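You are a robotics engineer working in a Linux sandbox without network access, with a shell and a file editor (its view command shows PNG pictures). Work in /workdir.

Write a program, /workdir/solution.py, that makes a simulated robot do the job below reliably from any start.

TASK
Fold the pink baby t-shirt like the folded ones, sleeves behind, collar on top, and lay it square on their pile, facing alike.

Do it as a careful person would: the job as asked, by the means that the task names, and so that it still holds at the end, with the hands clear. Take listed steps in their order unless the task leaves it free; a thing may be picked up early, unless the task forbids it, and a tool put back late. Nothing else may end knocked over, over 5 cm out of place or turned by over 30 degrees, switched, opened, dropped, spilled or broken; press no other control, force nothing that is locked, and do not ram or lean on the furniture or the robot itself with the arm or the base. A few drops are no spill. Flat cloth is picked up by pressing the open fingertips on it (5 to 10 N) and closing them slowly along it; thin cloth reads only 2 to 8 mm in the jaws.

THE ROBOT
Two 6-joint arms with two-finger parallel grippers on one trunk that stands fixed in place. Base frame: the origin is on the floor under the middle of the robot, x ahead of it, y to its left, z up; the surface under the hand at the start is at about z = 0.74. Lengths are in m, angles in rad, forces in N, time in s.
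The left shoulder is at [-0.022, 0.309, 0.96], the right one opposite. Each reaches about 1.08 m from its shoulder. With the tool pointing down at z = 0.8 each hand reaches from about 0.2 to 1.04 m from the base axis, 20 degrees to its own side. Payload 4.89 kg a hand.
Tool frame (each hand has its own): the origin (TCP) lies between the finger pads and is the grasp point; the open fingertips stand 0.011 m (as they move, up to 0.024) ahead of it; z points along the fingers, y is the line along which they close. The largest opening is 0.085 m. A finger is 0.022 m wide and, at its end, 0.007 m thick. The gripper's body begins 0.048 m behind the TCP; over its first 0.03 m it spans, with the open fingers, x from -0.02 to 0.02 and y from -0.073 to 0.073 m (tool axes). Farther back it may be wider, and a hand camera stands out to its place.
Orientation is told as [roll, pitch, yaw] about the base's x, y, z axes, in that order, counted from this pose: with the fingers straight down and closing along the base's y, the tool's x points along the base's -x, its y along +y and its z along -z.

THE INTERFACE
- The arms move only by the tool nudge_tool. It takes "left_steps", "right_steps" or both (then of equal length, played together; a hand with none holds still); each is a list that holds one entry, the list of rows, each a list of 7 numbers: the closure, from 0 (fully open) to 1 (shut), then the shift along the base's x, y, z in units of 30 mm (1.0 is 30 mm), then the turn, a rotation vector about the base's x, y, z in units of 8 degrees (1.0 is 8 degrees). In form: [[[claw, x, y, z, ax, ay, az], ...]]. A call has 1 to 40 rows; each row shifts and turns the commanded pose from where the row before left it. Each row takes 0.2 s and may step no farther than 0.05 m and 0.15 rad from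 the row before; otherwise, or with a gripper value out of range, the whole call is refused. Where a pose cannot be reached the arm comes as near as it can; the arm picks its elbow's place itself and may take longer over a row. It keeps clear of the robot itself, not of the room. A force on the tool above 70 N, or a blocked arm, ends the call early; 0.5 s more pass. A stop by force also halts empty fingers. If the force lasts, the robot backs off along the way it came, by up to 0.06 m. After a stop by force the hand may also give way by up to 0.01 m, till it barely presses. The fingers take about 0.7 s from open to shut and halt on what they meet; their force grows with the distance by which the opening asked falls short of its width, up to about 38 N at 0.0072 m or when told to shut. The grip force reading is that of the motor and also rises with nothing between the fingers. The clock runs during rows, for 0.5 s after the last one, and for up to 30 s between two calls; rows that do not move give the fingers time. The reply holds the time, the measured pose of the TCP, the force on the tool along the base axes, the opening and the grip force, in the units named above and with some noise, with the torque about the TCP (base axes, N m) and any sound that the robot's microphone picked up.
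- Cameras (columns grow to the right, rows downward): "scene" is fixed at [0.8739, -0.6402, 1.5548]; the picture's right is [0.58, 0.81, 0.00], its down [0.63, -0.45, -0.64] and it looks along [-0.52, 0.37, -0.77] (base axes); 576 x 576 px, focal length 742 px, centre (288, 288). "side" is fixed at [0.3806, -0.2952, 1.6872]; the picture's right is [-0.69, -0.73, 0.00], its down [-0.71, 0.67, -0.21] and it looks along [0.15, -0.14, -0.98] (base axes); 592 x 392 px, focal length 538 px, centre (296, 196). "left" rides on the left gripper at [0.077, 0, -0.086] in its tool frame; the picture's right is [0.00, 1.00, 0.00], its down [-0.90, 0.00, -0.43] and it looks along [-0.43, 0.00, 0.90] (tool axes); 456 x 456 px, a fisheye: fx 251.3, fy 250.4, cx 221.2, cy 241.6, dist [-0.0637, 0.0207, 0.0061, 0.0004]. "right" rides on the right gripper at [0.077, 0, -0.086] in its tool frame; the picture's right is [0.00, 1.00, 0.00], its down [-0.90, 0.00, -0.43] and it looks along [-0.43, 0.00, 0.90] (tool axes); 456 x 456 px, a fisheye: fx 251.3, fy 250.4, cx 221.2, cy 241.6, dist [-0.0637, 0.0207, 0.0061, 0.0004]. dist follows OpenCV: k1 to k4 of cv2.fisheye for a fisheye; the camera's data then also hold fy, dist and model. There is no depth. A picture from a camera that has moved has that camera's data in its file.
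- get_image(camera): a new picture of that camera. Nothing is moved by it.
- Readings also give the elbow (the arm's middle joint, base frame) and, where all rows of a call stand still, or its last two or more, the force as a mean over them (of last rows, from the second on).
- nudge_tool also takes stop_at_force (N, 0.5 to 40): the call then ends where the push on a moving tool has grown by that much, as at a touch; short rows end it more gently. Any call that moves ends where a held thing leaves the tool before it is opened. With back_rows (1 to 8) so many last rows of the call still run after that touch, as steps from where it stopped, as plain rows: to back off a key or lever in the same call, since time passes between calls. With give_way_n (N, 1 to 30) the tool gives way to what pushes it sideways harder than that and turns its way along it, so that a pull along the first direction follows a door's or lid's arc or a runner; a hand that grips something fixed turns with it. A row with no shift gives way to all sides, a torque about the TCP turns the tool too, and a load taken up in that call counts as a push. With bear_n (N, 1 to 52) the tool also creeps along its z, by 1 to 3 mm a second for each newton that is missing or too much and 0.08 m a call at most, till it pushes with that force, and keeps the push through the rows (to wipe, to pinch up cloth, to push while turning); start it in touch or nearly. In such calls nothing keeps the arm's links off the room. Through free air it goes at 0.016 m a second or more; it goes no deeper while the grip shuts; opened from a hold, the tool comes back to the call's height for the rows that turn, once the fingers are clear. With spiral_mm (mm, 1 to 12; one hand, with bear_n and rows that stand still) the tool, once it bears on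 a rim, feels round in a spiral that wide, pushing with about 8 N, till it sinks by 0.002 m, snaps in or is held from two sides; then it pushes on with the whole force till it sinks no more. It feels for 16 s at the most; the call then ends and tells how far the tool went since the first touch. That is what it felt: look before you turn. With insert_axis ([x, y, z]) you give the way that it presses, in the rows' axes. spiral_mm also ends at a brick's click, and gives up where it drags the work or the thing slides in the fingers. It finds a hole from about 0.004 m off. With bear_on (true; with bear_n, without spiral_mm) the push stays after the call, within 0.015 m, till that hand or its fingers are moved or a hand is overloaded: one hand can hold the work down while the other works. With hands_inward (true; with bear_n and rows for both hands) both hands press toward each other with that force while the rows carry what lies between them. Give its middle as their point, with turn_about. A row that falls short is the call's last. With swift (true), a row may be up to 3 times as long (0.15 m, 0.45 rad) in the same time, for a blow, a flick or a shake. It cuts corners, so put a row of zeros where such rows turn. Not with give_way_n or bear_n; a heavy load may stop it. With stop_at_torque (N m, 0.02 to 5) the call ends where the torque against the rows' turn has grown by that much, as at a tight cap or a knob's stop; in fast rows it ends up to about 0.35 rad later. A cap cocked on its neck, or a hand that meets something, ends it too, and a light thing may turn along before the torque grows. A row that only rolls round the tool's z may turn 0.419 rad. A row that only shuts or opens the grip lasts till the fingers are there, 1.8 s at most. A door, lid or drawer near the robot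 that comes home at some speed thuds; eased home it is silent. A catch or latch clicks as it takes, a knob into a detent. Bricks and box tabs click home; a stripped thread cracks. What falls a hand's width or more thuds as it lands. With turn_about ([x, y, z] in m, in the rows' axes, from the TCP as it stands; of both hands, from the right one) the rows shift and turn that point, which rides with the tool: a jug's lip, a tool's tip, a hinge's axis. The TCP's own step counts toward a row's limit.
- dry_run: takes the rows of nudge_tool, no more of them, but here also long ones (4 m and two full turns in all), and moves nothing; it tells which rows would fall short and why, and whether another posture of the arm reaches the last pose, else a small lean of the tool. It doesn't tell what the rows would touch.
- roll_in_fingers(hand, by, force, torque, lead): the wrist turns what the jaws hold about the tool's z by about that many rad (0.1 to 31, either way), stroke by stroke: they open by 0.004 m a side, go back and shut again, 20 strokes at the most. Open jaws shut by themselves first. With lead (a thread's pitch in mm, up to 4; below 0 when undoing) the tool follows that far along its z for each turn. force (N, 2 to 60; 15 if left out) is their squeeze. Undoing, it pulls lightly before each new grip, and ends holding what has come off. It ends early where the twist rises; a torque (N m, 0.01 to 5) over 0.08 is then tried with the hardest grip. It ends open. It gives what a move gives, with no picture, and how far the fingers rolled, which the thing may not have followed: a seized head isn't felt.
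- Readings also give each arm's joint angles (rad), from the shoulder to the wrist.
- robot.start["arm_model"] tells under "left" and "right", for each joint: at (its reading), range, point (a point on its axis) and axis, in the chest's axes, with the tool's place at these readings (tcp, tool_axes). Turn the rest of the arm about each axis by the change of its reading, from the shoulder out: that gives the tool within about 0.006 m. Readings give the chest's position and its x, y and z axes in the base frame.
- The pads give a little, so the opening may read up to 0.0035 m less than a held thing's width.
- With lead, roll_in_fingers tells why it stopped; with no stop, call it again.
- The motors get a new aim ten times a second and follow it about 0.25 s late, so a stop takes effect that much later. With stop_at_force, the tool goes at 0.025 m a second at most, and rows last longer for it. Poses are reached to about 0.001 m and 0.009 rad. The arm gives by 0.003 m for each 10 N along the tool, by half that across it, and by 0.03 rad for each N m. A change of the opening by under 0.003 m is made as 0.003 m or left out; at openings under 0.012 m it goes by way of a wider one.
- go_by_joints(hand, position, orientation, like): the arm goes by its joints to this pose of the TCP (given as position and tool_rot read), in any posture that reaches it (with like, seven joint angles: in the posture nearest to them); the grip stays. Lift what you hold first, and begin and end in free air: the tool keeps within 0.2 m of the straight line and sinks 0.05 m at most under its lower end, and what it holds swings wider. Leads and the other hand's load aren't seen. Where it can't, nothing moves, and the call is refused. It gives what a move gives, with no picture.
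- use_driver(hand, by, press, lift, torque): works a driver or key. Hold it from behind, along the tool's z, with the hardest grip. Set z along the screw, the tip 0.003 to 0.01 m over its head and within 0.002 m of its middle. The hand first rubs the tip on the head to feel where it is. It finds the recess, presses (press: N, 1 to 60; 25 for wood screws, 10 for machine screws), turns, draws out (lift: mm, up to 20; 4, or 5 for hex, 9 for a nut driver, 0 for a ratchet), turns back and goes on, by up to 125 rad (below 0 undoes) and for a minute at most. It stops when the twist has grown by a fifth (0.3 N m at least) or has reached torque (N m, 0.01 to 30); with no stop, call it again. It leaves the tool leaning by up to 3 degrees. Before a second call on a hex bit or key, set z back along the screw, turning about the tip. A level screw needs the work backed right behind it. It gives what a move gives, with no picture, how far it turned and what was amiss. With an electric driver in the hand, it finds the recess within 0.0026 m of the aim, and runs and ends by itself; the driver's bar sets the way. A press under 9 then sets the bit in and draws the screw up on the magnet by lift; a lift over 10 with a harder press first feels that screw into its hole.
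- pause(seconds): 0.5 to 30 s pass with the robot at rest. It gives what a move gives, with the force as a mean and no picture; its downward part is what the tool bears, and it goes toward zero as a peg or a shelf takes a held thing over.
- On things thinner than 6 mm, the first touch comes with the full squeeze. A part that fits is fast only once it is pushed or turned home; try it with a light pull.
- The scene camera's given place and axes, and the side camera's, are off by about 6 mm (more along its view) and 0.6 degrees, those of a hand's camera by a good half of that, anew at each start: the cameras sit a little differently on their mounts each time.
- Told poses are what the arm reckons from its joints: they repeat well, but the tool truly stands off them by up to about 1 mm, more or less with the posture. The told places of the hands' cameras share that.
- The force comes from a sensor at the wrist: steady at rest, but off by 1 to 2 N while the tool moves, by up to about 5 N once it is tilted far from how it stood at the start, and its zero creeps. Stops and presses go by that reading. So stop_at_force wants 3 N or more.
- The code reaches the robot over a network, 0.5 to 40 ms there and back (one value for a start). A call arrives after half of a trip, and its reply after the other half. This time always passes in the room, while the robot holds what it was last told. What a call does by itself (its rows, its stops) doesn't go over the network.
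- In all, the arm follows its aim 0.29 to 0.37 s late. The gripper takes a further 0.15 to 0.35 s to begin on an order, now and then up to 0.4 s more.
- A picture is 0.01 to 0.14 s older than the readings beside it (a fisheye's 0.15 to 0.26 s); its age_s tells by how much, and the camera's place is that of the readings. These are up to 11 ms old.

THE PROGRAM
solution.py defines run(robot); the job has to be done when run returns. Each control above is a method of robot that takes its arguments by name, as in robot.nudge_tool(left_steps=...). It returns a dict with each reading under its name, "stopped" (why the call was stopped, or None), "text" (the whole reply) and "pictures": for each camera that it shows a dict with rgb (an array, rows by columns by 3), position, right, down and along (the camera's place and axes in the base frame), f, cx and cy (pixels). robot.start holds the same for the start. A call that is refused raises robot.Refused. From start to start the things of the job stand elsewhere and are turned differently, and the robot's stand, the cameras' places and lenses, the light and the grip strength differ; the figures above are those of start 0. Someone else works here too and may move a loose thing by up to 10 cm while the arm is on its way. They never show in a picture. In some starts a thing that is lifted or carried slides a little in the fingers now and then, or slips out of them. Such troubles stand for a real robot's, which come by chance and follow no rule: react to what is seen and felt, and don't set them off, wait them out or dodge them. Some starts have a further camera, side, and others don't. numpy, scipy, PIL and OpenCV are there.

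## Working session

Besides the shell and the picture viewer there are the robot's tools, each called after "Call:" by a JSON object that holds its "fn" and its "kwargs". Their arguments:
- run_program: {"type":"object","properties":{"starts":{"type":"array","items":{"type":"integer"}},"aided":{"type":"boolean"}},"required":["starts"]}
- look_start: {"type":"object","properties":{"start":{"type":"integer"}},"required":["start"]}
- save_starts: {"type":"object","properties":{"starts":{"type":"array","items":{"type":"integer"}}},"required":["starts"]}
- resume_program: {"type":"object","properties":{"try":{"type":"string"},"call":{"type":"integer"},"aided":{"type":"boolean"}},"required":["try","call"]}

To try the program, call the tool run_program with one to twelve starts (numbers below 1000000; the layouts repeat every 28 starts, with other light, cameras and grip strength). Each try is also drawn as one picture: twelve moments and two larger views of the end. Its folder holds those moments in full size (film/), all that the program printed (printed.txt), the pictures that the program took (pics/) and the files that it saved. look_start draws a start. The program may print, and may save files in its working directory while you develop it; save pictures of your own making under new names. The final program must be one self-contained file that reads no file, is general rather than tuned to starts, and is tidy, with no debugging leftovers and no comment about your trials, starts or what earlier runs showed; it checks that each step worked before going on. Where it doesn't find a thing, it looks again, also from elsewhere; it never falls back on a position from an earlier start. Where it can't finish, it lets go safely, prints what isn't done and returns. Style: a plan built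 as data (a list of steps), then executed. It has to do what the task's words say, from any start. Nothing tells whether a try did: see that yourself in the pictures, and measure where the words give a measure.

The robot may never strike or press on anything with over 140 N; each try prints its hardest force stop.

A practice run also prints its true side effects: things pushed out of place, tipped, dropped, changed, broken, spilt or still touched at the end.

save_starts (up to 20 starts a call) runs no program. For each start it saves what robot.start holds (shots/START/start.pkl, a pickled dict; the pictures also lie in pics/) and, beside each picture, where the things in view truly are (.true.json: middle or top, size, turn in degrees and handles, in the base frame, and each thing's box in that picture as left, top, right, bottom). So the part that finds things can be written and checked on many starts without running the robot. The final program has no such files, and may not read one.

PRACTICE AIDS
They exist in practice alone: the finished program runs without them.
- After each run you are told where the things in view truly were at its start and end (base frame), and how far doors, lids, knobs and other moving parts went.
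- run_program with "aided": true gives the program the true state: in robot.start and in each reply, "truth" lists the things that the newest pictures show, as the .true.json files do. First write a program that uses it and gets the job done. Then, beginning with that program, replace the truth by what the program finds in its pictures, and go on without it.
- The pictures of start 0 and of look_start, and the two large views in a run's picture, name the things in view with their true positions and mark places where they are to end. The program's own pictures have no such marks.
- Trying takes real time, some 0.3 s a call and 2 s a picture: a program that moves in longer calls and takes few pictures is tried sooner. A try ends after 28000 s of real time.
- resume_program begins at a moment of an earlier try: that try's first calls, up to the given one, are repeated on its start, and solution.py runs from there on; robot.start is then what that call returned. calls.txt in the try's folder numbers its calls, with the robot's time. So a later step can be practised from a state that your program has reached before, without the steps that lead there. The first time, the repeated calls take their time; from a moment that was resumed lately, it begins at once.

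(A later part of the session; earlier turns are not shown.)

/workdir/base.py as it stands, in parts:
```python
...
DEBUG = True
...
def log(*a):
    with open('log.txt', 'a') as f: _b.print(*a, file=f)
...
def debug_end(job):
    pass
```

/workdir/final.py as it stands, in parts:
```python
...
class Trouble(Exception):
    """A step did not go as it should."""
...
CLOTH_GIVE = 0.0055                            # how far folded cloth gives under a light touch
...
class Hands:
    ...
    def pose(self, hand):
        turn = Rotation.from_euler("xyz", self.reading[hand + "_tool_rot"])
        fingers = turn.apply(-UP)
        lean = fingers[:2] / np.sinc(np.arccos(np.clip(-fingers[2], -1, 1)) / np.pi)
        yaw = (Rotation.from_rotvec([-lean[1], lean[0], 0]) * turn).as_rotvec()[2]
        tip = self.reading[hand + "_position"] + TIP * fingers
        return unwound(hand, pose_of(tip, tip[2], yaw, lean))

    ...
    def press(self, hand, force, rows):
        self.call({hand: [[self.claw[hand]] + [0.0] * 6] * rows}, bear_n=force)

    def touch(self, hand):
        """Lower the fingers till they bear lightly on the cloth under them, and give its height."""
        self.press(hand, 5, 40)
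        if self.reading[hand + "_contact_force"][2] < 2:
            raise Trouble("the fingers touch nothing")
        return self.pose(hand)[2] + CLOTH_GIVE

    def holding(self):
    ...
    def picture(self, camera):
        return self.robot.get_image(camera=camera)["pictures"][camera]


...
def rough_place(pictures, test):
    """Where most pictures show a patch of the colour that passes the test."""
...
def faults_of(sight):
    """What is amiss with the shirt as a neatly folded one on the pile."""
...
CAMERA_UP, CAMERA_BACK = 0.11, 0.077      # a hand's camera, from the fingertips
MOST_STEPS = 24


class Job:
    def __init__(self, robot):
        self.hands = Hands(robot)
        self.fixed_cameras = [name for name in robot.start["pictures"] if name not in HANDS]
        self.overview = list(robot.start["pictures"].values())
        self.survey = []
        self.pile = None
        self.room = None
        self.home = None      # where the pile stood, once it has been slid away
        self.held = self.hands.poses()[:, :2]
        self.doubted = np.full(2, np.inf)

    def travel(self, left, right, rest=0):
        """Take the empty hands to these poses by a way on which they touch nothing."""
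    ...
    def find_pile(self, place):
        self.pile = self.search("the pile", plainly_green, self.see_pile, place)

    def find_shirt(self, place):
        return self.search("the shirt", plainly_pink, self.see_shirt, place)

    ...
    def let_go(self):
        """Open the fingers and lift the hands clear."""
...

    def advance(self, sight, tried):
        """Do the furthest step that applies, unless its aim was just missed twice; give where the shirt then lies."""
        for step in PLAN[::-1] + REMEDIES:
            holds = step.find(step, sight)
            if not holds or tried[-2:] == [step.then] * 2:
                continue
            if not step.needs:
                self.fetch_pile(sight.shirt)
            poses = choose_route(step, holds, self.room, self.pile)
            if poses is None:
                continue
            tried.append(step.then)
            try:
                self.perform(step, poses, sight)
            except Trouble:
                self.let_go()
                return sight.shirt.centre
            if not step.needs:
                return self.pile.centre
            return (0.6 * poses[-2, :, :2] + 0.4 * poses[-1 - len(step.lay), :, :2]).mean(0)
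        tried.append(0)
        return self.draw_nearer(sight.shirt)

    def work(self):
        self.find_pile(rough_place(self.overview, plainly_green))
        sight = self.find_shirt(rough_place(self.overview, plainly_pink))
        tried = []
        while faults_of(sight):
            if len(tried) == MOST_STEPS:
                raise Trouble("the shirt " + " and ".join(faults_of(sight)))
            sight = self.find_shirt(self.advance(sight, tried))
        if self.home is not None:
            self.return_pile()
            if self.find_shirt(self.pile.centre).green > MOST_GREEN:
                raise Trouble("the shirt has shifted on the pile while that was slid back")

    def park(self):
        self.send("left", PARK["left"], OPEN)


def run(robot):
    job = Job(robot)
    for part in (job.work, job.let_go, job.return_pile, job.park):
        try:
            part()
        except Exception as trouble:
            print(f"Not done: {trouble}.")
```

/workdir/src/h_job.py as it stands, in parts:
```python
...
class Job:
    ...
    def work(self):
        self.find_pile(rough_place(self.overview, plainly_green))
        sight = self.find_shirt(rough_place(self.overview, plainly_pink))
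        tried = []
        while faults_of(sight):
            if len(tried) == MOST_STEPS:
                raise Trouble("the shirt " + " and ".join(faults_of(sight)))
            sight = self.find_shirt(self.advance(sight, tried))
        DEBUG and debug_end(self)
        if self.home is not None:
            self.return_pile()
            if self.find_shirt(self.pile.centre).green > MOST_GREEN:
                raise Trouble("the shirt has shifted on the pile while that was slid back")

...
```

```bash
cd /workdir; cat src/g_route.py src/debug.py; cat tmp/dev_end.py; ls runs | tail -15; cat runs/046_*192*/log.txt; cat runs/046_*192*/calls.txt
```

```text
# ------------------------------------------------------------------- routes

# The poses of both hands (an array of waypoints by hands by 6) over the pinch, at it, through
# the lift and the carry, through the lay, and clear above its end.
Route = namedtuple("Route", "cost poses")
HOVER = 0.07
CARRY_POINTS = 2
NO_WAY = 100.0
GAP, GAP_AHEAD = 0.02, 0.028      # between the arms, in the step at hand and as planned for the next
LADEN_LEAN = 0.45      # keeps the hand off the shirt while the fingertips push the pile under it


def is_clear(hand, poses, pile):
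    """Whether the arm reaches all these poses without touching the table or the pile."""
    stance = posture(hand, poses)
    centres, radii = arm_balls(hand, poses)
    ground = np.full(centres.shape[:-1], TABLE_Z)
    if pile:
        ground[pile.distance(centres[..., :2]) < radii + 0.01] = pile.top
    return bool(stance.spare.min() > 0.004 and np.abs(stance.roll).max() < MOST_ROLL
                and (centres[..., 2] - radii > ground + 0.002).all())


def is_safe(rows, pile):
    return (all(is_clear(hand, rows[:, i], pile) for i, hand in enumerate(HANDS))
            and arm_gap(rows[:, 0], rows[:, 1]).min() > 0.008)


def rows_through(poses):
    return rows_between(poses[0], [Way(*pair) for pair in poses[1:]])


def drawn_in(poses, width):
    """The poses of both hands, no farther apart than that; the hand with more reach to spare yields."""
    yields = np.argmax([posture(hand, poses[:, i]).spare.mean() for i, hand in enumerate(HANDS)])
    line = poses[:, yields, :2] - poses[:, 1 - yields, :2]
    poses = poses.copy()
    poses[:, yields, :2] -= line * np.maximum(1 - width / norm(line), 0)[:, None]
    return poses


def track(step, hold, target, surface):
    """The places, heights and pleat headings of both pinches, waypoint by waypoint."""
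    def shifted(places, path, sense):
        across = sense * left_of(places[1] - places[0]) / width_of(places)
        return [places + np.reshape(u, (-1, 1))[::hold.side] * across for u, _ in path]

    ends = target.at(hold.ends[:, 0], hold.ends[:, 1])
    if hold.frame:
        ends += (ends - ends[::-1]) * (width_of(hold.places) / width_of(ends) - 1) / 2
    lift = [(0.0, HOVER), (0.0, 0.005 if hold.floor == TABLE_Z else 0.015)] + step.lift
    lay = step.lay + [(step.lay[-1][0] + 0.005, 0.08)]
    before, after = shifted(hold.places, lift, 1.0), shifted(ends, lay, hold.sense)
    lines = before[-1][1] - before[-1][0], ends[1] - ends[0]
    turn = wrap(heading(lines[1]) - heading(lines[0]))
    shares = np.linspace(0, 1, CARRY_POINTS + 2)[1:-1]
    between = []
    for k in shares:
        line = unit(heading(lines[0]) + k * turn) * ((1 - k) * norm(lines[0]) + k * norm(lines[1]))
        between.append((1 - k) * before[-1].mean(0) + k * after[0].mean(0) + np.outer([-0.5, 0.5], line))
    low, high = hold.floor + np.array([z for _, z in lift]), surface + np.array([z for _, z in lay])
    heights = np.concatenate([low, low[-1] + shares * (high[0] - low[-1]), high])
    turns = turn + wrap(heading(ends - ends[::-1]) - turn - hold.outward)
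    progress = np.concatenate([np.zeros(len(lift)), shares, np.ones(len(lay))])
    return np.array(before + between + after), heights, hold.outward + progress[:, None] * turns


def hand_routes(hand, places, heights, outward, splay, pile):
    """The ways for one hand to follow a track, with its camera on the outer or the inner side."""
    toward, most = radial(hand, places), np.where(heights > heights[-2] + 0.05, 1.15, 0.7)
    toward[:2] = unit(outward[0]) * np.sign(unit(outward[0]) @ toward[0])
    most[:2] = 0.55
    poses = np.column_stack([places, heights, outward, -splay * unit(outward)])
    poses, leans = within_reach(hand, poses, toward, most)
    poses[:2, 4:] = poses[np.argmax(leans[:2]), 4:]
    poses[-2, 2] += 0.02 * abs(poses[-2, 4:] @ left_of(unit(outward[-2])))
    cost = 3 * norm(poses[1, 4:]) ** 2 + 2 * leans[-2] ** 2 + (leans ** 2).mean()
    routes = []
    for camera_inside in (0, 1):
        poses = unwound(hand, poses + [0, 0, 0, np.pi, 0, 0])
        if is_clear(hand, poses, pile):
            routes.append(Route(cost + 0.03 * camera_inside + 0.02 * abs(posture(hand, poses).roll.mean()), poses))
    return routes


def best_route(step, hold, target, pile, wanted_gap):
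    """The easiest way for the two hands to do a step, or None; the arms may fall a little short of that gap."""
    places, heights, outward = track(step, hold, target, TABLE_Z if step.needs else pile.top)
    routes = []
    for order in ((0, 1), (1, 0)):
        line = places[:, order[0]] - places[:, order[1]]
        if (line[:, 1] < -0.6 * norm(line)).any():
            continue
        options = {hand: [] for hand in HANDS}
        widest = 0.0
        for splay in step.splays:
            for hand, k in zip(HANDS, order):
                options[hand] += [(route, arm_balls(hand, route.poses))
                                  for route in hand_routes(hand, places[:, k], heights, outward[:, k], splay, pile)]
            for (left, a), (right, b) in product(options["left"], options["right"]):
                gap = ball_gap(a, b).min()
                widest = max(widest, gap)
                if gap > wanted_gap - 0.01:
                    routes.append(Route(left.cost + right.cost + 5 * max(0.045 - gap, 0) + (gap < wanted_gap),
                                        np.stack([left.poses, right.poses], 1)))
            if widest > wanted_gap or not (options["left"] or options["right"]):
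                break
    return min(routes, key=lambda route: route.cost, default=None)


def free_places(step, side, room, piles):
    """For each direction, a few frames near both arms where the laid shirt has room, and what each costs."""
    corners = np.array(step.needs + step.needs[:1]) * [1.0, side]
    rim = np.vstack([np.linspace(a, b, 5)[:-1] for a, b in zip(corners[:-1], corners[1:])] + [corners.mean(0)])
    centres = room.grid.all_places()[::4, ::4].reshape(-1, 2)
    centres = centres[room.distance(centres) < -0.06]
    far = sum(np.maximum(norm(centres - BASE[h][:2]) - 0.6, 0) ** 2 for h in HANDS)
    for angle in np.radians(np.arange(-180, 180, 15)):
        origins = centres - rim[-1, 0] * unit(angle) - rim[-1, 1] * left_of(unit(angle))
        points = Frame(origins[:, None], angle).at(rim[:, 0], rim[:, 1])
        slack = np.min([-room.distance(points)] + [pile.distance(points) - 0.015 for pile in piles], (0, 2))
        crowding = (np.maximum(0.03 - slack, 0) / 0.03) ** 2
        rank = np.where(slack > -0.008, crowding + 5 * far, np.inf)
        for _ in range(4):
            best = np.argmin(rank)
            if np.isfinite(rank[best]):
                yield Frame(origins[best], angle), crowding[best]
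            rank[norm(centres - centres[best]) < 0.04] = np.inf


def cost_ahead(step, frame, pile, floor=TABLE_Z):
    """What a step costs if the shirt lies so."""
    target = frame if step.needs else pile.frame
    holds = [plain_hold(step, frame, side, floor) for side in step.sides]
    routes = [best_route(step, hold, target, pile, GAP_AHEAD) for hold in holds]
    return min((hold.cost + route.cost for hold, route in zip(holds, routes) if route), default=NO_WAY)


def choose_route(step, holds, room, pile):
    """The poses for a step, with the place of the lay picked for the sake of the next step; or None."""
    piles = [pile, find_berth(pile, room)] if step.then == len(PLAN) - 1 else [pile]
    options = []
    for hold in holds:
        if room.distance(hold.places).max() > 0:
            continue
        for target, cost in free_places(step, hold.side, room, piles) if step.needs else [(pile.frame, 0.0)]:
            route = best_route(step, hold, target, pile, GAP)
            if route and step.needs:
                cost += cost_ahead(PLAN[step.then], target, piles[-1])
                cost += 0.5 * max(abs(wrap(target.angle - pile.frame.angle)) - 1.4, 0)
                if hold.frame:
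                    cost += 0.1 * abs(wrap(target.angle - hold.frame.angle))
            if route:
                options.append((cost + hold.cost + route.cost, route.poses))
    for cost, poses in sorted(options, key=lambda option: option[0]):
        narrow = drawn_in(poses, width_of(poses[1]))
        if is_safe(rows_through(poses), pile) and (not step.taut or is_safe(rows_through(narrow), pile)):
            DEBUG and debug_route(step, cost, poses)
            return poses
    return None


def slide_route(pile, shift, lean, room):
    """The poses with which one hand slides the pile along one of its axes with its open fingers; or None."""
    direction = shift / norm(shift)
    half = np.abs(pile.frame.local(pile.frame.origin + direction)) @ [PILE_LENGTH / 2, PILE_WIDTH / 2]
    contact = pile.centre - (half + 0.011) * direction
    if room.distance(contact - 0.06 * direction) > -0.03 or room.distance(pile.centre + shift) > -half - 0.01:
        return None
    stroke = norm(shift) + 0.04 * lean      # leaning fingers first go in under the pile's round edge
    low = [(u, -0.003) for u in (-0.03, 0.0, 0.03, stroke, stroke - 0.04)]
    for hand in sorted(HANDS, key=lambda h: norm(contact - BASE[h][:2])):
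        poses = np.array([pose_of(contact + u * direction, TABLE_Z + z, heading(direction), lean * direction)
                          for u, z in [(-0.03, 0.13)] + low + [(stroke - 0.05, 0.13)]])
        outward = direction * np.sign(direction @ radial(hand, contact))      # keeps both fingertips equally low
        poses = unwound(hand, within_reach(hand, poses, outward, 0.4)[0])
        poses = np.array([[pose if h == hand else PARK[h] for h in HANDS] for pose in poses])
        if is_safe(rows_through(poses), None):
            return poses
    return None


def axis_shifts(pile, distance):
    return distance * unit(pile.frame.angle + np.pi / 2 * np.arange(4))


def find_berth(pile, room):
    """Where both hands can lay the shirt on the pile: where it stands, or slid a little along an axis."""
    def cost(shift, turn):
        centre, angle = pile.centre + shift + [0.01, 0.0], pile.frame.angle + turn
        there = Pile(Frame(centre - PILE_LENGTH / 2 * unit(angle), angle), pile.top)
        return cost_ahead(PLAN[-1], there.shifted(np.array([-0.1, -0.5 * centre[1]])).frame, there, pile.top)

    if cost(0.0, 0.0) < NO_WAY:
        return pile
    options = [(NO_WAY, pile)]
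    for distance in (0.08, 0.12, 0.16, 0.20, 0.24):
        for shift in sorted(axis_shifts(pile, distance), key=lambda shift: norm(pile.centre + shift))[:2]:
            berth = pile.shifted(shift)
            ways = slide_route(pile, shift, 0.0, room), slide_route(berth, -shift, LADEN_LEAN, room)
            if all(way is not None for way in ways):
                options.append((np.mean([cost(shift, turn) for turn in (-0.1, 0.0, 0.1)]) + 3 * distance, berth))
    return min(options, key=lambda option: option[0])[1]


import time as _time, builtins as _b
DEBUG = True
_T0 = _time.time()
def log(*a):
    with open('log.txt', 'a') as f: _b.print(*a, file=f)
def debug_call(hands, rows):
    L = hands.reading
    n = len(next(iter(rows.values())))
    log(f"   call {n} rows t={L['time_s']} wall={_time.time()-_T0:.0f}", *[f"| {h[0]} {np.round(hands.pose(h),3).tolist()} F={L[h+'_contact_force']} o={L[h+'_opening']}" for h in HANDS], L['stopped'] or '')
    if L['stopped'] or 'short' in L['text']: log('   TEXT', [l for l in L['text'].split('\n') if 'short' in l or 'stop' in l])
def debug_route(step, cost, poses):
    log(f"ROUTE {step.name}: cost {cost:.2f} pinch {poses[1,:,:2].round(3).tolist()} end {poses[-2,:,:2].round(3).tolist()}",
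        'lean pinch', np.round(np.degrees(norm(poses[1,:,4:]))), 'max', np.round(np.degrees(norm(poses[:,:,4:]).max(0))), 'end', np.round(np.degrees(norm(poses[-2,:,4:]))),
        'gap %.3f' % arm_gap(poses[:,0], poses[:,1]).min())
def debug_fault(job, step):
    pass
_N=[0]
def debug_sight(view, shirt, white):
    from PIL import Image
    im=np.clip(view.rgb,0,255).astype('u1')
    for q in shirt.rim: im[tuple(np.round((q-shirt.grid.origin)/shirt.grid.cell).astype(int))]=(0,0,0)
    _N[0]+=1
    Image.fromarray(im[::-1,::-1]).save(f'sight{_N[0]:02d}.png')
    log('SIGHT',_N[0],'centre',np.round(shirt.centre,3),'area %.4f white %.5f'%(shirt.area,white.sum()*shirt.grid.cell**2),
        *['%s %.1f (%.3f %.3f %.0f)'%(k,1000*f.misfit,*f.frame.origin,np.degrees(f.frame.angle)) for k,sh in dict(hem=HEM,flat=FLAT,half=HALVED).items() for f in shirt.fits(sh)[:1] if f.misfit<0.03])
def debug_end(job):
    pass

from PIL import Image
def debug_end(job):
    F=job.pile.frame; d=unit(F.angle); best=None
    for lean in (1.0,0.8,0.6):
        for hand in HANDS:
            p=unwound(hand,pose_of(F.at(-0.08),job.pile.top+0.045,F.angle,lean*d))
            if best is None and is_safe(np.array([[p if h==hand else PARK[h] for h in HANDS]]),job.pile) and p[0]>0.38: best=hand,p
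    if best is None: return
    try:
        up=best[1]+[0,0,0.06,0,0,0]
        job.send(best[0],up,OPEN); job.send(best[0],best[1],OPEN,rest=2)
        r=job.hands.robot.get_image(camera=best[0])
        Image.fromarray(r['pictures'][best[0]]['rgb'][::-1,::-1]).save('ob_0.png')
        log('TOPZ',[t.get('top_z') for t in r.get('truth',[]) if 'pink' in t['name']])
        job.send(best[0],up,OPEN)
    except Trouble as t: log('TROUBLE',t)
045_start164
045_start165
045_start167
046_start168
046_start171
046_start175
046_start176
046_start181
046_start182
046_start183
046_start186
046_start187
046_start189
046_start192
046_start193
   call 7 rows t=2.1 wall=3 | l [0.532, 0.149, 1.05, -0.519, 0.004, -0.0] F=[0.0, 0.6, 1.0] o=0.0853 | r [0.42, -0.42, 1.05, -0.0, 0.001, 0.0] F=[0.0, -0.4, 0.2] o=0.0853 
   call 5 rows t=3.8 wall=6 | l [0.463, 0.043, 1.05, -0.534, -0.004, -0.003] F=[0.8, 0.5, 1.0] o=0.0853 | r [0.42, -0.42, 1.051, -0.0, -0.001, 0.0] F=[-0.6, -0.1, 0.5] o=0.0853 
   call 6 rows t=6.1 wall=10 | l [0.484, 0.17, 0.83, -0.534, -0.004, 0.003] F=[0.7, 0.3, 0.5] o=0.0 | r [0.421, -0.42, 1.05, 0.0, -0.001, 0.0] F=[0.0, 0.3, 0.3] o=0.0853 
   call 40 rows t=14.7 wall=25 | l [0.484, 0.17, 0.797, -0.534, -0.002, 0.003] F=[-0.1, 0.4, 1.9] o=0.0 | r [0.421, -0.42, 1.05, 0.0, -0.001, 0.0] F=[0.3, 0.1, 0.2] o=0.0853 
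Traceback (most recent call last):
  File "solution.py", line 1271, in run
    part()
    ~~~~^^
  File "solution.py", line 1249, in work
    self.find_pile(rough_place(self.overview, plainly_green))
    ~~~~~~~~~~~~~~^^^^^^^^^^^^^^^^^^^^^^^^^^^^^^^^^^^^^^^^^^^
  File "solution.py", line 1090, in find_pile
    self.pile = self.search("the pile", plainly_green, self.see_pile, place)
                ~~~~~~~~~~~^^^^^^^^^^^^^^^^^^^^^^^^^^^^^^^^^^^^^^^^^^^^^^^^^
  File "solution.py", line 1050, in search
    found, centre = see(place)
                    ~~~^^^^^^^
  File "solution.py", line 1081, in see_pile
    top = self.feel(shape.centre, top_height(self.survey, shape.centre))
  File "solution.py", line 1039, in feel
    top = self.hands.touch(hand)
  File "solution.py", line 278, in touch
    raise Trouble("the fingers touch nothing")
<run_path>.Trouble: the fingers touch nothing

   call 1 rows t=16.4 wall=33 | l [0.484, 0.17, 0.796, -0.534, -0.003, 0.002] F=[-0.1, 0.9, 2.2] o=0.0299 | r [0.421, -0.42, 1.05, 0.0, 0.001, 0.0] F=[0.1, 0.1, 0.5] o=0.0299 
   call 2 rows t=17.4 wall=36 | l [0.484, 0.17, 0.867, -0.534, -0.001, 0.003] F=[0.0, 0.6, -0.2] o=0.0299 | r [0.421, -0.42, 1.05, 0.0, -0.001, 0.0] F=[0.0, 0.5, 0.0] o=0.0299 
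   call 7 rows t=19.5 wall=38 | l [0.42, 0.42, 1.049, 0.002, -0.002, -0.002] F=[0.6, 0.3, -0.5] o=0.0847 | r [0.42, -0.42, 1.05, -0.0, -0.001, 0.002] F=[-0.4, 0.3, 0.3] o=0.0853 
1 2.1 s nudge_tool
2 2.1 s get_image
3 3.8 s nudge_tool
4 3.9 s get_image
5 6.1 s nudge_tool
6 14.7 s nudge_tool
7 16.4 s nudge_tool
8 17.4 s nudge_tool
9 19.5 s nudge_tool
10 19.5 s get_image
```

```bash
cd /workdir; cp -r src src_v8; python - <<'E'
import re
p='src/c_move.py'; s=open(p).read()
old='''        self.press(hand, 5, 40)
        if self.reading[hand + "_contact_force"][2] < 2:
            raise Trouble("the fingers touch nothing")
        return self.pose(hand)[2] + CLOTH_GIVE
'''
new='''        for least in (4.0, 3.0, 1.5):
            self.press(hand, 5, 40)
            if self.reading[hand + "_contact_force"][2] > least:
                return self.pose(hand)[2] + CLOTH_GIVE
        raise Trouble("the fingers touch nothing")
'''
assert old in s; open(p,'w').write(s.replace(old,new))

p='src/h_job.py'; s=open(p).read()
s=s.replace("MOST_STEPS = 24\n","MOST_STEPS, MOST_RESTARTS = 24, 2\n")
s=s.replace('''        self.doubted = np.full(2, np.inf)
''','''        self.doubted = np.full(2, np.inf)
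        self.aims = []        # of the steps tried so far
''')
s=s.replace("def advance(self, sight, tried):","def advance(self, sight):")
s=s.replace("tried[-2:] == [step.then] * 2","self.aims[-2:] == [step.then] * 2")
s=s.replace("tried.append(step.then)","self.aims.append(step.then)").replace("tried.append(0)","self.aims.append(0)")
old=s[s.index("    def work(self):"):s.index("        DEBUG and debug_end(self)")]
new='''    def work(self):
        if self.pile is None:
            self.find_pile(rough_place(self.overview, plainly_green))
        sight = self.find_shirt(rough_place(self.overview, plainly_pink))
        while faults_of(sight):
            if len(self.aims) >= MOST_STEPS:
                raise Trouble("the shirt " + " and ".join(faults_of(sight)))
            sight = self.find_shirt(self.advance(sight))
'''
s=s.replace(old,new)
s=s.replace('''    def park(self):
''','''    def persist(self):
        """Work; after a trouble, get out of the cameras' way and go on from what they then show."""
        for _ in range(MOST_RESTARTS):
            try:
                return self.work()
            except Trouble as trouble:
                DEBUG and log('RESTART', trouble)
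                self.let_go()
                self.park()
                self.overview = [self.hands.picture(name) for name in self.fixed_cameras]
        self.work()

    def park(self):
''')
s=s.replace("for part in (job.work, job.let_go","for part in (job.persist, job.let_go")
open(p,'w').write(s)
E
diff -r src_v8 src; ./mk.sh; python fin.py; sed -n '/    def advance/,$p' final.py
```

```text
diff -r src_v8/c_move.py src/c_move.py
106,109c106,110
<         self.press(hand, 5, 40)
<         if self.reading[hand + "_contact_force"][2] < 2:
<             raise Trouble("the fingers touch nothing")
<         return self.pose(hand)[2] + CLOTH_GIVE
---
>         for least in (4.0, 3.0, 1.5):
>             self.press(hand, 5, 40)
>             if self.reading[hand + "_contact_force"][2] > least:
>                 return self.pose(hand)[2] + CLOTH_GIVE
>         raise Trouble("the fingers touch nothing")
diff -r src_v8/h_job.py src/h_job.py
6c6
< MOST_STEPS = 24
---
> MOST_STEPS, MOST_RESTARTS = 24, 2
19a20
>         self.aims = []        # of the steps tried so far
240c241
<     def advance(self, sight, tried):
---
>     def advance(self, sight):
244c245
<             if not holds or tried[-2:] == [step.then] * 2:
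---
>             if not holds or self.aims[-2:] == [step.then] * 2:
251c252
<             tried.append(step.then)
---
>             self.aims.append(step.then)
261c262
<         tried.append(0)
---
>         self.aims.append(0)
265c266,267
<         self.find_pile(rough_place(self.overview, plainly_green))
---
>         if self.pile is None:
>             self.find_pile(rough_place(self.overview, plainly_green))
267d268
<         tried = []
269c270
<             if len(tried) == MOST_STEPS:
---
>             if len(self.aims) >= MOST_STEPS:
271c272
<             sight = self.find_shirt(self.advance(sight, tried))
---
>             sight = self.find_shirt(self.advance(sight))
277a279,290
>     def persist(self):
>         """Work; after a trouble, get out of the cameras' way and go on from what they then show."""
>         for _ in range(MOST_RESTARTS):
>             try:
>                 return self.work()
>             except Trouble as trouble:
>                 DEBUG and log('RESTART', trouble)
>                 self.let_go()
>                 self.park()
>                 self.overview = [self.hands.picture(name) for name in self.fixed_cameras]
>         self.work()
> 
285c298
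<     for part in (job.work, job.let_go, job.return_pile, job.park):
---
>     for part in (job.persist, job.let_go, job.return_pile, job.park):
1275 lines
    def advance(self, sight):
        """Do the furthest step that applies, unless its aim was just missed twice; give where the shirt then lies."""
        for step in PLAN[::-1] + REMEDIES:
            holds = step.find(step, sight)
            if not holds or self.aims[-2:] == [step.then] * 2:
                continue
            if not step.needs:
                self.fetch_pile(sight.shirt)
            poses = choose_route(step, holds, self.room, self.pile)
            if poses is None:
                continue
            self.aims.append(step.then)
            try:
                self.perform(step, poses, sight)
            except Trouble:
                self.let_go()
                return sight.shirt.centre
            if not step.needs:
                return self.pile.centre
            return (0.6 * poses[-2, :, :2] + 0.4 * poses[-1 - len(step.lay), :, :2]).mean(0)
        self.aims.append(0)
        return self.draw_nearer(sight.shirt)

    def work(self):
        if self.pile is None:
            self.find_pile(rough_place(self.overview, plainly_green))
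        sight = self.find_shirt(rough_place(self.overview, plainly_pink))
        while faults_of(sight):
            if len(self.aims) >= MOST_STEPS:
                raise Trouble("the shirt " + " and ".join(faults_of(sight)))
            sight = self.find_shirt(self.advance(sight))
        if self.home is not None:
            self.return_pile()
            if self.find_shirt(self.pile.centre).green > MOST_GREEN:
                raise Trouble("the shirt has shifted on the pile while that was slid back")

    def persist(self):
        """Work; after a trouble, get out of the cameras' way and go on from what they then show."""
        for _ in range(MOST_RESTARTS):
            try:
                return self.work()
            except Trouble:
                self.let_go()
                self.park()
                self.overview = [self.hands.picture(name) for name in self.fixed_cameras]
        self.work()

    def park(self):
        self.send("left", PARK["left"], OPEN)


def run(robot):
    job = Job(robot)
    for part in (job.persist, job.let_go, job.return_pile, job.park):
        try:
            part()
        except Exception as trouble:
            print(f"Not done: {trouble}.")
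```

```bash
cd /workdir; cp final.py solution.py; python -c "import ast;ast.parse(open('solution.py').read())"
```

```text
(no output)
```

Call:
{"fn": "run_program", "kwargs": {"starts": [192,197,198,201,203,205,209,210,216,218,219,220]}}

```text
start 192: the program ran to its end; ended at 168 s after 63 calls; force stops 0; side effects: none; picture: runs/047_start192/film.png
truly, at the start (base frame, m): pink baby t-shirt middle [0.583, -0.097, 0.76], its own corners (two of the hem, then the upper outer ends) [[0.522, -0.141, 0.741], [0.576, -0.174, 0.744], [0.636, -0.196, 0.741], [0.509, -0.024, 0.743]], the middle of its top edge [0.614, -0.107, 0.741], 28% lying open; folded baby t-shirt middle [0.488, 0.169, 0.79], turned -106.0 degrees; folded baby t-shirt middle [0.487, 0.152, 0.77], turned -105.0 degrees; folded baby t-shirt middle [0.493, 0.157, 0.75], turned -107.0 degrees
truly, at the end (base frame, m): pink baby t-shirt middle [0.483, 0.169, 0.812], its own corners (two of the hem, then the upper outer ends) [[0.547, 0.162, 0.802], [0.544, 0.117, 0.808], [0.489, 0.184, 0.81], [0.491, 0.134, 0.801]], the middle of its top edge [0.571, 0.145, 0.803], 30% lying open; red tape gun middle [0.539, 0.514, 0.769], turned 10.0 degrees; folded baby t-shirt middle [0.488, 0.168, 0.79], turned -106.0 degrees; folded baby t-shirt middle [0.487, 0.152, 0.77], turned -105.0 degrees; folded baby t-shirt middle [0.493, 0.157, 0.75], turned -107.0 degrees; white shipping carton right bottom flap middle [0.438, 0.72, 0.744], turned to -0.0 degrees (shut 90.0, open 0.0)
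truly, parts that move: white shipping carton right bottom flap turns from 90 (shut) to 0 (open) degrees: -0 at the start, -0 to -0 on the way, -0 at the end

start 197: the program ran to its end; ended at 171 s after 62 calls; force stops 0; side effects: none; picture: runs/047_start197/film.png
truly, at the start (base frame, m): pink baby t-shirt middle [0.79, -0.241, 0.76], its own corners (two of the hem, then the upper outer ends) [[0.745, -0.302, 0.741], [0.807, -0.317, 0.744], [0.871, -0.318, 0.741], [0.697, -0.194, 0.743]], the middle of its top edge [0.822, -0.241, 0.741], 28% lying open; folded baby t-shirt middle [0.751, 0.026, 0.79], turned -123.0 degrees; folded baby t-shirt middle [0.747, 0.017, 0.77], turned -122.0 degrees; folded baby t-shirt middle [0.755, 0.021, 0.75], turned -124.0 degrees
truly, at the end (base frame, m): pink baby t-shirt middle [0.747, 0.031, 0.811], its own corners (two of the hem, then the upper outer ends) [[0.818, 0.011, 0.802], [0.797, -0.035, 0.805], [0.778, 0.051, 0.81], [0.742, 0.014, 0.801]], the middle of its top edge [0.815, -0.022, 0.813], 30% lying open; white shipping carton right bottom flap middle [0.638, 0.52, 0.744], turned to -0.0 degrees (shut 90.0, open 0.0); white shipping carton back bottom flap middle [0.634, 0.55, 0.75], turned to 0.0 degrees (shut 90.0, open 0.0)
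truly, parts that move: white shipping carton right bottom flap turns from 90 (shut) to 0 (open) degrees: -0 at the start, -0 to -0 on the way, -0 at the end; white shipping carton back bottom flap turns from 90 (shut) to 0 (open) degrees: 0 at the start, 0 to 0 on the way, 0 at the end

start 198: the program ran to its end; ended at 177 s after 62 calls; force stops 0; side effects: none; picture: runs/047_start198/film.png
truly, at the start (base frame, m): pink baby t-shirt middle [0.621, -0.142, 0.76], its own corners (two of the hem, then the upper outer ends) [[0.583, -0.208, 0.741], [0.647, -0.215, 0.744], [0.71, -0.21, 0.741], [0.523, -0.106, 0.743]], the middle of its top edge [0.653, -0.138, 0.741], 28% lying open; folded baby t-shirt middle [0.714, 0.207, 0.79], turned -107.0 degrees; folded baby t-shirt middle [0.713, 0.191, 0.77], turned -105.0 degrees; folded baby t-shirt middle [0.719, 0.195, 0.75], turned -108.0 degrees; red tape gun middle [0.589, 0.464, 0.769], turned 10.0 degrees
truly, at the end (base frame, m): pink baby t-shirt middle [0.71, 0.208, 0.813], its own corners (two of the hem, then the upper outer ends) [[0.79, 0.216, 0.802], [0.768, 0.173, 0.802], [0.731, 0.237, 0.81], [0.728, 0.177, 0.801]], the middle of its top edge [0.795, 0.174, 0.802], 30% lying open; red tape gun middle [0.589, 0.464, 0.769], turned 10.0 degrees; white shipping carton right bottom flap middle [0.488, 0.67, 0.744], turned to -0.0 degrees (shut 90.0, open 0.0); white shipping carton back bottom flap middle [0.484, 0.7, 0.75], turned to 0.0 degrees (shut 90.0, open 0.0); white shipping carton right wall middle [0.57, 0.67, 0.744], turned to 2.0 degrees (shut 90.0, open 0.0)
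truly, parts that move: white shipping carton right bottom flap turns from 90 (shut) to 0 (open) degrees: -0 at the start, -0 to -0 on the way, -0 at the end; white shipping carton back bottom flap turns from 90 (shut) to 0 (open) degrees: 0 at the start, 0 to 0 on the way, 0 at the end; white shipping carton right wall turns from 90 (shut) to 0 (open) degrees: 2 at the start, 2 to 2 on the way, 2 at the end; white shipping carton back top flap turns from 90 (shut) to 0 (open) degrees: 0 at the start, 0 to 0 on the way, 0 at the end; white shipping carton back wall turns from 90 (shut) to 0 (open) degrees: 178 at the start, 178 to 178 on the way, 178 at the end

start 201: the program ran to its end; ended at 180 s after 62 calls; force stops 0; side effects: none; picture: runs/047_start201/film.png
truly, at the start (base frame, m): pink baby t-shirt middle [0.616, -0.252, 0.76], its own corners (two of the hem, then the upper outer ends) [[0.573, -0.314, 0.741], [0.635, -0.328, 0.744], [0.699, -0.327, 0.741], [0.522, -0.208, 0.743]], the middle of its top edge [0.648, -0.251, 0.741], 28% lying open; folded baby t-shirt middle [0.655, -0.02, 0.79], turned -87.0 degrees; folded baby t-shirt middle [0.659, -0.026, 0.77], turned -86.0 degrees; folded baby t-shirt middle [0.664, -0.021, 0.75], turned -89.0 degrees; red tape gun middle [0.589, 0.264, 0.769], turned 10.0 degrees
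truly, at the end (base frame, m): pink baby t-shirt middle [0.647, -0.017, 0.811], its own corners (two of the hem, then the upper outer ends) [[0.721, 0.004, 0.802], [0.711, -0.044, 0.804], [0.654, 0.016, 0.809], [0.66, -0.041, 0.801]], the middle of its top edge [0.733, -0.02, 0.807], 30% lying open; white shipping carton back bottom flap middle [0.484, 0.5, 0.75], turned to 0.0 degrees (shut 90.0, open 0.0); white shipping carton right bottom flap middle [0.488, 0.47, 0.744], turned to -0.0 degrees (shut 90.0, open 0.0); white shipping carton right wall middle [0.57, 0.47, 0.744], turned to 2.0 degrees (shut 90.0, open 0.0); white shipping carton back wall middle [0.57, 0.5, 0.75], turned to 178.0 degrees (shut 90.0, open 0.0); red tape gun middle [0.589, 0.264, 0.769], turned 10.0 degrees; white shipping carton back top flap middle [0.655, 0.5, 0.75], turned to 0.0 degrees (shut 90.0, open 0.0); white shipping carton left wall middle [0.57, 0.67, 0.747], turned to 2.0 degrees (shut 90.0, open 0.0)
truly, parts that move: white shipping carton back bottom flap turns from 90 (shut) to 0 (open) degrees: 0 at the start, 0 to 0 on the way, 0 at the end; white shipping carton right bottom flap turns from 90 (shut) to 0 (open) degrees: -0 at the start, -0 to -0 on the way, -0 at the end; white shipping carton right wall turns from 90 (shut) to 0 (open) degrees: 2 at the start, 2 to 2 on the way, 2 at the end; white shipping carton back wall turns from 90 (shut) to 0 (open) degrees: 178 at the start, 178 to 178 on the way, 178 at the end; white shipping carton front bottom flap turns from 90 (shut) to 0 (open) degrees: 0 at the start, 0 to 0 on the way, 0 at the end; white shipping carton right top flap turns from 90 (shut) to 0 (open) degrees: -0 at the start, -0 to -0 on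 the way, -0 at the end; white shipping carton back top flap turns from 90 (shut) to 0 (open) degrees: 0 at the start, 0 to 0 on the way, 0 at the end; white shipping carton left bottom flap turns from 90 (shut) to 0 (open) degrees: 0 at the start, 0 to 0 on the way, 0 at the end

start 203: the program ran to its end; ended at 195 s after 72 calls; force stops 0; side effects: none; picture: runs/047_start203/film.png
truly, at the start (base frame, m): pink baby t-shirt middle [0.805, -0.015, 0.76], its own corners (two of the hem, then the upper outer ends) [[0.73, -0.02, 0.741], [0.758, -0.077, 0.744], [0.797, -0.127, 0.741], [0.782, 0.086, 0.743]], the middle of its top edge [0.826, -0.04, 0.741], 27% lying open; folded baby t-shirt middle [0.914, 0.274, 0.79], turned -135.0 degrees; folded baby t-shirt middle [0.911, 0.266, 0.77], turned -134.0 degrees
truly, at the end (base frame, m): pink baby t-shirt middle [0.92, 0.269, 0.812], its own corners (two of the hem, then the upper outer ends) [[0.97, 0.221, 0.802], [0.931, 0.198, 0.802], [0.953, 0.272, 0.81], [0.905, 0.232, 0.801]], the middle of its top edge [0.975, 0.2, 0.804], 28% lying open
truly, parts that move: white shipping carton right bottom flap turns from 90 (shut) to 0 (open) degrees: -0 at the start, -0 to -0 on the way, -0 at the end; white shipping carton back bottom flap turns from 90 (shut) to 0 (open) degrees: 0 at the start, 0 to 0 on the way, 0 at the end; white shipping carton back wall turns from 90 (shut) to 0 (open) degrees: 178 at the start, 178 to 178 on the way, 178 at the end; white shipping carton back top flap turns from 90 (shut) to 0 (open) degrees: 0 at the start, 0 to 0 on the way, 0 at the end

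start 205: the program ran to its end; ended at 157 s after 62 calls; force stops 0; side effects: none; picture: runs/047_start205/film.png
truly, at the start (base frame, m): pink baby t-shirt middle [0.643, -0.045, 0.76], its own corners (two of the hem, then the upper outer ends) [[0.583, -0.09, 0.741], [0.638, -0.122, 0.744], [0.699, -0.141, 0.741], [0.566, 0.027, 0.743]], the middle of its top edge [0.674, -0.053, 0.741], 28% lying open; folded baby t-shirt middle [0.739, 0.24, 0.79], turned -67.0 degrees; folded baby t-shirt middle [0.743, 0.237, 0.77], turned -66.0 degrees; folded baby t-shirt middle [0.746, 0.246, 0.75], turned -68.0 degrees; red tape gun middle [0.639, 0.514, 0.769], turned 10.0 degrees
truly, at the end (base frame, m): pink baby t-shirt middle [0.733, 0.24, 0.812], its own corners (two of the hem, then the upper outer ends) [[0.782, 0.274, 0.802], [0.81, 0.237, 0.802], [0.734, 0.276, 0.81], [0.762, 0.223, 0.801]], the middle of its top edge [0.817, 0.273, 0.802], 30% lying open; red tape gun middle [0.639, 0.514, 0.769], turned 10.0 degrees

start 209: the program ran to its end; ended at 170 s after 62 calls; force stops 0; side effects: none; picture: runs/047_start209/film.png
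truly, at the start (base frame, m): pink baby t-shirt middle [0.726, -0.335, 0.76], its own corners (two of the hem, then the upper outer ends) [[0.7, -0.406, 0.741], [0.764, -0.403, 0.744], [0.825, -0.387, 0.741], [0.624, -0.316, 0.743]], the middle of its top edge [0.757, -0.326, 0.741], 28% lying open; folded baby t-shirt middle [0.628, -0.042, 0.79], turned -87.0 degrees; folded baby t-shirt middle [0.632, -0.047, 0.77], turned -86.0 degrees; folded baby t-shirt middle [0.637, -0.042, 0.75], turned -88.0 degrees; red tape gun middle [0.689, 0.214, 0.769], turned 10.0 degrees
truly, at the end (base frame, m): pink baby t-shirt middle [0.617, -0.047, 0.813], its own corners (two of the hem, then the upper outer ends) [[0.681, -0.026, 0.802], [0.673, -0.065, 0.804], [0.629, -0.025, 0.809], [0.629, -0.082, 0.801]], the middle of its top edge [0.711, -0.034, 0.802], 30% lying open; white shipping carton back bottom flap middle [0.584, 0.45, 0.75], turned to 0.0 degrees (shut 90.0, open 0.0); white shipping carton right bottom flap middle [0.588, 0.42, 0.744], turned to -0.0 degrees (shut 90.0, open 0.0); white shipping carton front bottom flap middle [0.584, 0.59, 0.741], turned to 0.0 degrees (shut 90.0, open 0.0); white shipping carton back wall middle [0.67, 0.45, 0.75], turned to 178.0 degrees (shut 90.0, open 0.0); white shipping carton right wall middle [0.67, 0.42, 0.744], turned to 2.0 degrees (shut 90.0, open 0.0); white shipping carton left bottom flap middle [0.588, 0.62, 0.747], turned to 0.0 degrees (shut 90.0, open 0.0)
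truly, parts that move: white shipping carton back bottom flap turns from 90 (shut) to 0 (open) degrees: 0 at the start, 0 to 0 on the way, 0 at the end; white shipping carton right bottom flap turns from 90 (shut) to 0 (open) degrees: -0 at the start, -0 to -0 on the way, -0 at the end; white shipping carton front bottom flap turns from 90 (shut) to 0 (open) degrees: 0 at the start, 0 to 0 on the way, 0 at the end; white shipping carton back wall turns from 90 (shut) to 0 (open) degrees: 178 at the start, 178 to 178 on the way, 178 at the end; white shipping carton right wall turns from 90 (shut) to 0 (open) degrees: 2 at the start, 2 to 2 on the way, 2 at the end; white shipping carton left bottom flap turns from 90 (shut) to 0 (open) degrees: 0 at the start, 0 to 0 on the way, 0 at the end

start 210: the program ran to its end; ended at 172 s after 62 calls; force stops 0; side effects: none; picture: runs/047_start210/film.png
truly, at the start (base frame, m): pink baby t-shirt middle [0.721, -0.37, 0.76], its own corners (two of the hem, then the upper outer ends) [[0.659, -0.413, 0.741], [0.713, -0.447, 0.744], [0.773, -0.468, 0.741], [0.647, -0.295, 0.743]], the middle of its top edge [0.752, -0.38, 0.741], 28% lying open; folded baby t-shirt middle [0.648, -0.103, 0.79], turned -118.0 degrees; folded baby t-shirt middle [0.645, -0.115, 0.77], turned -117.0 degrees; folded baby t-shirt middle [0.652, -0.11, 0.75], turned -120.0 degrees; red tape gun middle [0.689, 0.164, 0.769], turned 10.0 degrees
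truly, at the end (base frame, m): pink baby t-shirt middle [0.638, -0.101, 0.815], its own corners (two of the hem, then the upper outer ends) [[0.722, -0.101, 0.804], [0.681, -0.103, 0.802], [0.658, -0.092, 0.801], [0.654, -0.133, 0.822]], the middle of its top edge [0.719, -0.149, 0.803], 30% lying open; white shipping carton back bottom flap middle [0.585, 0.4, 0.75], turned to 0.0 degrees (shut 90.0, open 0.0); white shipping carton right bottom flap middle [0.588, 0.37, 0.744], turned to -0.0 degrees (shut 90.0, open 0.0); white shipping carton front bottom flap middle [0.585, 0.54, 0.741], turned to 0.0 degrees (shut 90.0, open 0.0); white shipping carton left bottom flap middle [0.588, 0.57, 0.747], turned to 0.0 degrees (shut 90.0, open 0.0); white shipping carton back wall middle [0.67, 0.4, 0.75], turned to 178.0 degrees (shut 90.0, open 0.0); white shipping carton right wall middle [0.67, 0.37, 0.744], turned to 2.0 degrees (shut 90.0, open 0.0); white shipping carton left wall middle [0.67, 0.57, 0.747], turned to 2.0 degrees (shut 90.0, open 0.0)
truly, parts that move: white shipping carton back bottom flap turns from 90 (shut) to 0 (open) degrees: 0 at the start, 0 to 0 on the way, 0 at the end; white shipping carton right bottom flap turns from 90 (shut) to 0 (open) degrees: -0 at the start, -0 to -0 on the way, -0 at the end; white shipping carton front bottom flap turns from 90 (shut) to 0 (open) degrees: 0 at the start, 0 to 0 on the way, 0 at the end; white shipping carton left bottom flap turns from 90 (shut) to 0 (open) degrees: 0 at the start, 0 to 0 on the way, 0 at the end; white shipping carton back wall turns from 90 (shut) to 0 (open) degrees: 178 at the start, 178 to 178 on the way, 178 at the end; white shipping carton right wall turns from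 90 (shut) to 0 (open) degrees: 2 at the start, 2 to 2 on the way, 2 at the end; white shipping carton left wall turns from 90 (shut) to 0 (open) degrees: 2 at the start, 2 to 2 on the way, 2 at the end

start 216: the program ran to its end; ended at 199 s after 72 calls; force stops 0; side effects: none; picture: runs/047_start216/film.png
truly, at the start (base frame, m): pink baby t-shirt middle [0.804, -0.065, 0.76], its own corners (two of the hem, then the upper outer ends) [[0.758, -0.124, 0.741], [0.82, -0.14, 0.744], [0.883, -0.143, 0.741], [0.712, -0.016, 0.743]], the middle of its top edge [0.836, -0.065, 0.741], 28% lying open; folded baby t-shirt middle [0.845, 0.216, 0.79], turned -111.0 degrees; folded baby t-shirt middle [0.843, 0.2, 0.77], turned -110.0 degrees; folded baby t-shirt middle [0.85, 0.205, 0.75], turned -113.0 degrees; red tape gun middle [0.789, 0.564, 0.769], turned 10.0 degrees
truly, at the end (base frame, m): pink baby t-shirt middle [0.839, 0.215, 0.812], its own corners (two of the hem, then the upper outer ends) [[0.911, 0.204, 0.802], [0.882, 0.157, 0.805], [0.869, 0.237, 0.811], [0.853, 0.18, 0.801]], the middle of its top edge [0.919, 0.176, 0.802], 30% lying open

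start 218: the program ran to its end; ended at 202 s after 73 calls; force stops 0; side effects: none; picture: runs/047_start218/film.png
truly, at the start (base frame, m): pink baby t-shirt middle [0.775, -0.029, 0.76], its own corners (two of the hem, then the upper outer ends) [[0.73, -0.089, 0.741], [0.792, -0.104, 0.744], [0.855, -0.106, 0.741], [0.682, 0.019, 0.743]], the middle of its top edge [0.807, -0.028, 0.741], 28% lying open
truly, at the end (base frame, m): pink baby t-shirt middle [0.875, 0.31, 0.812], its own corners (two of the hem, then the upper outer ends) [[0.944, 0.28, 0.802], [0.881, 0.238, 0.806], [0.901, 0.315, 0.808], [0.878, 0.271, 0.802]], the middle of its top edge [0.945, 0.254, 0.804], 30% lying open

start 219: the program ran to its end; ended at 69 s after 85 calls; force stops 0; side effects: none; picture: runs/047_start219/film.png
truly, at the start (base frame, m): pink baby t-shirt middle [0.759, 0.057, 0.76], its own corners (two of the hem, then the upper outer ends) [[0.693, 0.02, 0.741], [0.743, -0.019, 0.744], [0.8, -0.047, 0.741], [0.693, 0.138, 0.743]], the middle of its top edge [0.788, 0.044, 0.741], 28% lying open; folded baby t-shirt middle [0.815, 0.355, 0.79], turned -100.0 degrees; folded baby t-shirt middle [0.815, 0.341, 0.77], turned -99.0 degrees; folded baby t-shirt middle [0.822, 0.344, 0.75], turned -102.0 degrees; red tape gun middle [0.739, 0.614, 0.769], turned 10.0 degrees
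truly, at the end (base frame, m): pink baby t-shirt middle [0.759, 0.057, 0.76], its own corners (two of the hem, then the upper outer ends) [[0.693, 0.02, 0.741], [0.743, -0.019, 0.744], [0.8, -0.047, 0.741], [0.693, 0.138, 0.743]], the middle of its top edge [0.788, 0.044, 0.741], 28% lying open
Not done: the pile is not to be seen.

start 220: the program ran to its end; ended at 170 s after 62 calls; force stops 0; side effects: none; picture: runs/047_start220/film.png
truly, at the start (base frame, m): pink baby t-shirt middle [0.583, -0.097, 0.76], its own corners (two of the hem, then the upper outer ends) [[0.522, -0.141, 0.741], [0.576, -0.174, 0.744], [0.636, -0.196, 0.741], [0.509, -0.024, 0.743]], the middle of its top edge [0.614, -0.107, 0.741], 28% lying open; folded baby t-shirt middle [0.488, 0.169, 0.79], turned -106.0 degrees; folded baby t-shirt middle [0.487, 0.152, 0.77], turned -105.0 degrees; folded baby t-shirt middle [0.493, 0.157, 0.75], turned -107.0 degrees; red tape gun middle [0.539, 0.514, 0.769], turned 10.0 degrees
truly, at the end (base frame, m): pink baby t-shirt middle [0.481, 0.175, 0.812], its own corners (two of the hem, then the upper outer ends) [[0.553, 0.166, 0.802], [0.536, 0.127, 0.803], [0.498, 0.203, 0.811], [0.499, 0.141, 0.801]], the middle of its top edge [0.565, 0.146, 0.805], 29% lying open; red tape gun middle [0.539, 0.514, 0.769], turned 10.0 degrees; folded baby t-shirt middle [0.488, 0.169, 0.79], turned -106.0 degrees; folded baby t-shirt middle [0.487, 0.153, 0.77], turned -105.0 degrees; folded baby t-shirt middle [0.494, 0.157, 0.75], turned -107.0 degrees; white shipping carton right bottom flap middle [0.438, 0.72, 0.744], turned to -0.0 degrees (shut 90.0, open 0.0)
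truly, parts that move: white shipping carton right bottom flap turns from 90 (shut) to 0 (open) degrees: -0 at the start, -0 to -0 on the way, -0 at the end
```

```bash
cd /workdir; python ends.py 47; cp tmp/a.png tmp/ends47.png; ls runs/047_start219/pics | head -60; cat runs/047_start219/calls.txt | head -40
```

```text
192 s -92 93 n -84 86 n@-.07 (-81, 86) @0 (-83, 83) @.04 (-79, 81)
197 s -88 91 n -86 88 n@-.07 (-83, 87) @0 (-86, 86) @.04 (-84, 82)
198 s -95 92 n -82 82 n@-.07 (-82, 66) @0 (-82, 80) @.04 (-81, 81)
201 s -92 88 n -80 87 n@-.07 (-77, 87) @0 (-79, 84) @.04 (-78, 83)
203 s -73 111 n -83 88 n@-.07 (-61, 0) @0 (-77, 86) @.04 (-80, 79)
205 s -90 92 n -82 88 n@-.07 (-81, 85) @0 (-77, 87) @.04 (-76, 87)
209 s -93 98 n -93 75 n@-.07 (-88, 70) @0 (-90, 75) @.04 (-89, 74)
210 s -94 96 n -85 78 n@-.07 (-78, 68) @0 (-83, 75) @.04 (-81, 77)
216 s -89 93 n -87 77 n@-.07 (-80, 72) @0 (-84, 76) @.04 (-85, 75)
218 s -82 101 n -84 84 n@-.07 (-74, 74) @0 (-83, 83) @.04 (-84, 81)
220 s -95 88 n -76 89 n@-.07 (-70, 85) @0 (-75, 88) @.04 (-75, 88)
000_left.json
000_left.png
000_right.json
000_right.png
000_scene.json
000_scene.png
000_side.json
000_side.png
002_left.json
002_left.png
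003_scene.json
003_scene.png
004_side.json
004_side.png
006_left.json
006_left.png
008_right.json
008_right.png
009_scene.json
009_scene.png
010_side.json
010_side.png
012_left.json
012_left.png
015_left.json
015_left.png
016_scene.json
016_scene.png
017_side.json
017_side.png
019_left.json
019_left.png
021_left.json
021_left.png
022_scene.json
022_scene.png
023_side.json
023_side.png
025_left.json
025_left.png
026_scene.json
026_scene.png
027_side.json
027_side.png
029_scene.json
029_scene.png
030_side.json
030_side.png
032_left.json
032_left.png
033_scene.json
033_scene.png
034_side.json
034_side.png
036_left.json
036_left.png
038_right.json
038_right.png
039_scene.json
039_scene.png
1 2.4 s nudge_tool
2 2.4 s get_image
3 2.4 s get_image
4 2.4 s get_image
5 3.8 s nudge_tool
6 3.8 s get_image
7 6.9 s nudge_tool
8 6.9 s get_image
9 6.9 s get_image
10 7.0 s get_image
11 10.1 s nudge_tool
12 10.1 s get_image
13 12.2 s nudge_tool
14 12.2 s get_image
15 12.3 s get_image
16 12.3 s get_image
17 14.2 s nudge_tool
18 14.3 s get_image
19 16.8 s nudge_tool
20 16.8 s get_image
21 16.8 s get_image
22 16.8 s get_image
23 19.6 s nudge_tool
24 19.6 s get_image
25 19.6 s get_image
26 19.7 s get_image
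27 22.5 s nudge_tool
28 22.6 s get_image
29 22.6 s get_image
30 25.8 s nudge_tool
31 25.8 s get_image
32 25.9 s get_image
33 25.9 s get_image
34 27.2 s nudge_tool
35 27.2 s get_image
36 30.3 s nudge_tool
37 30.4 s get_image
38 30.4 s get_image
39 30.4 s get_image
40 33.5 s nudge_tool
```

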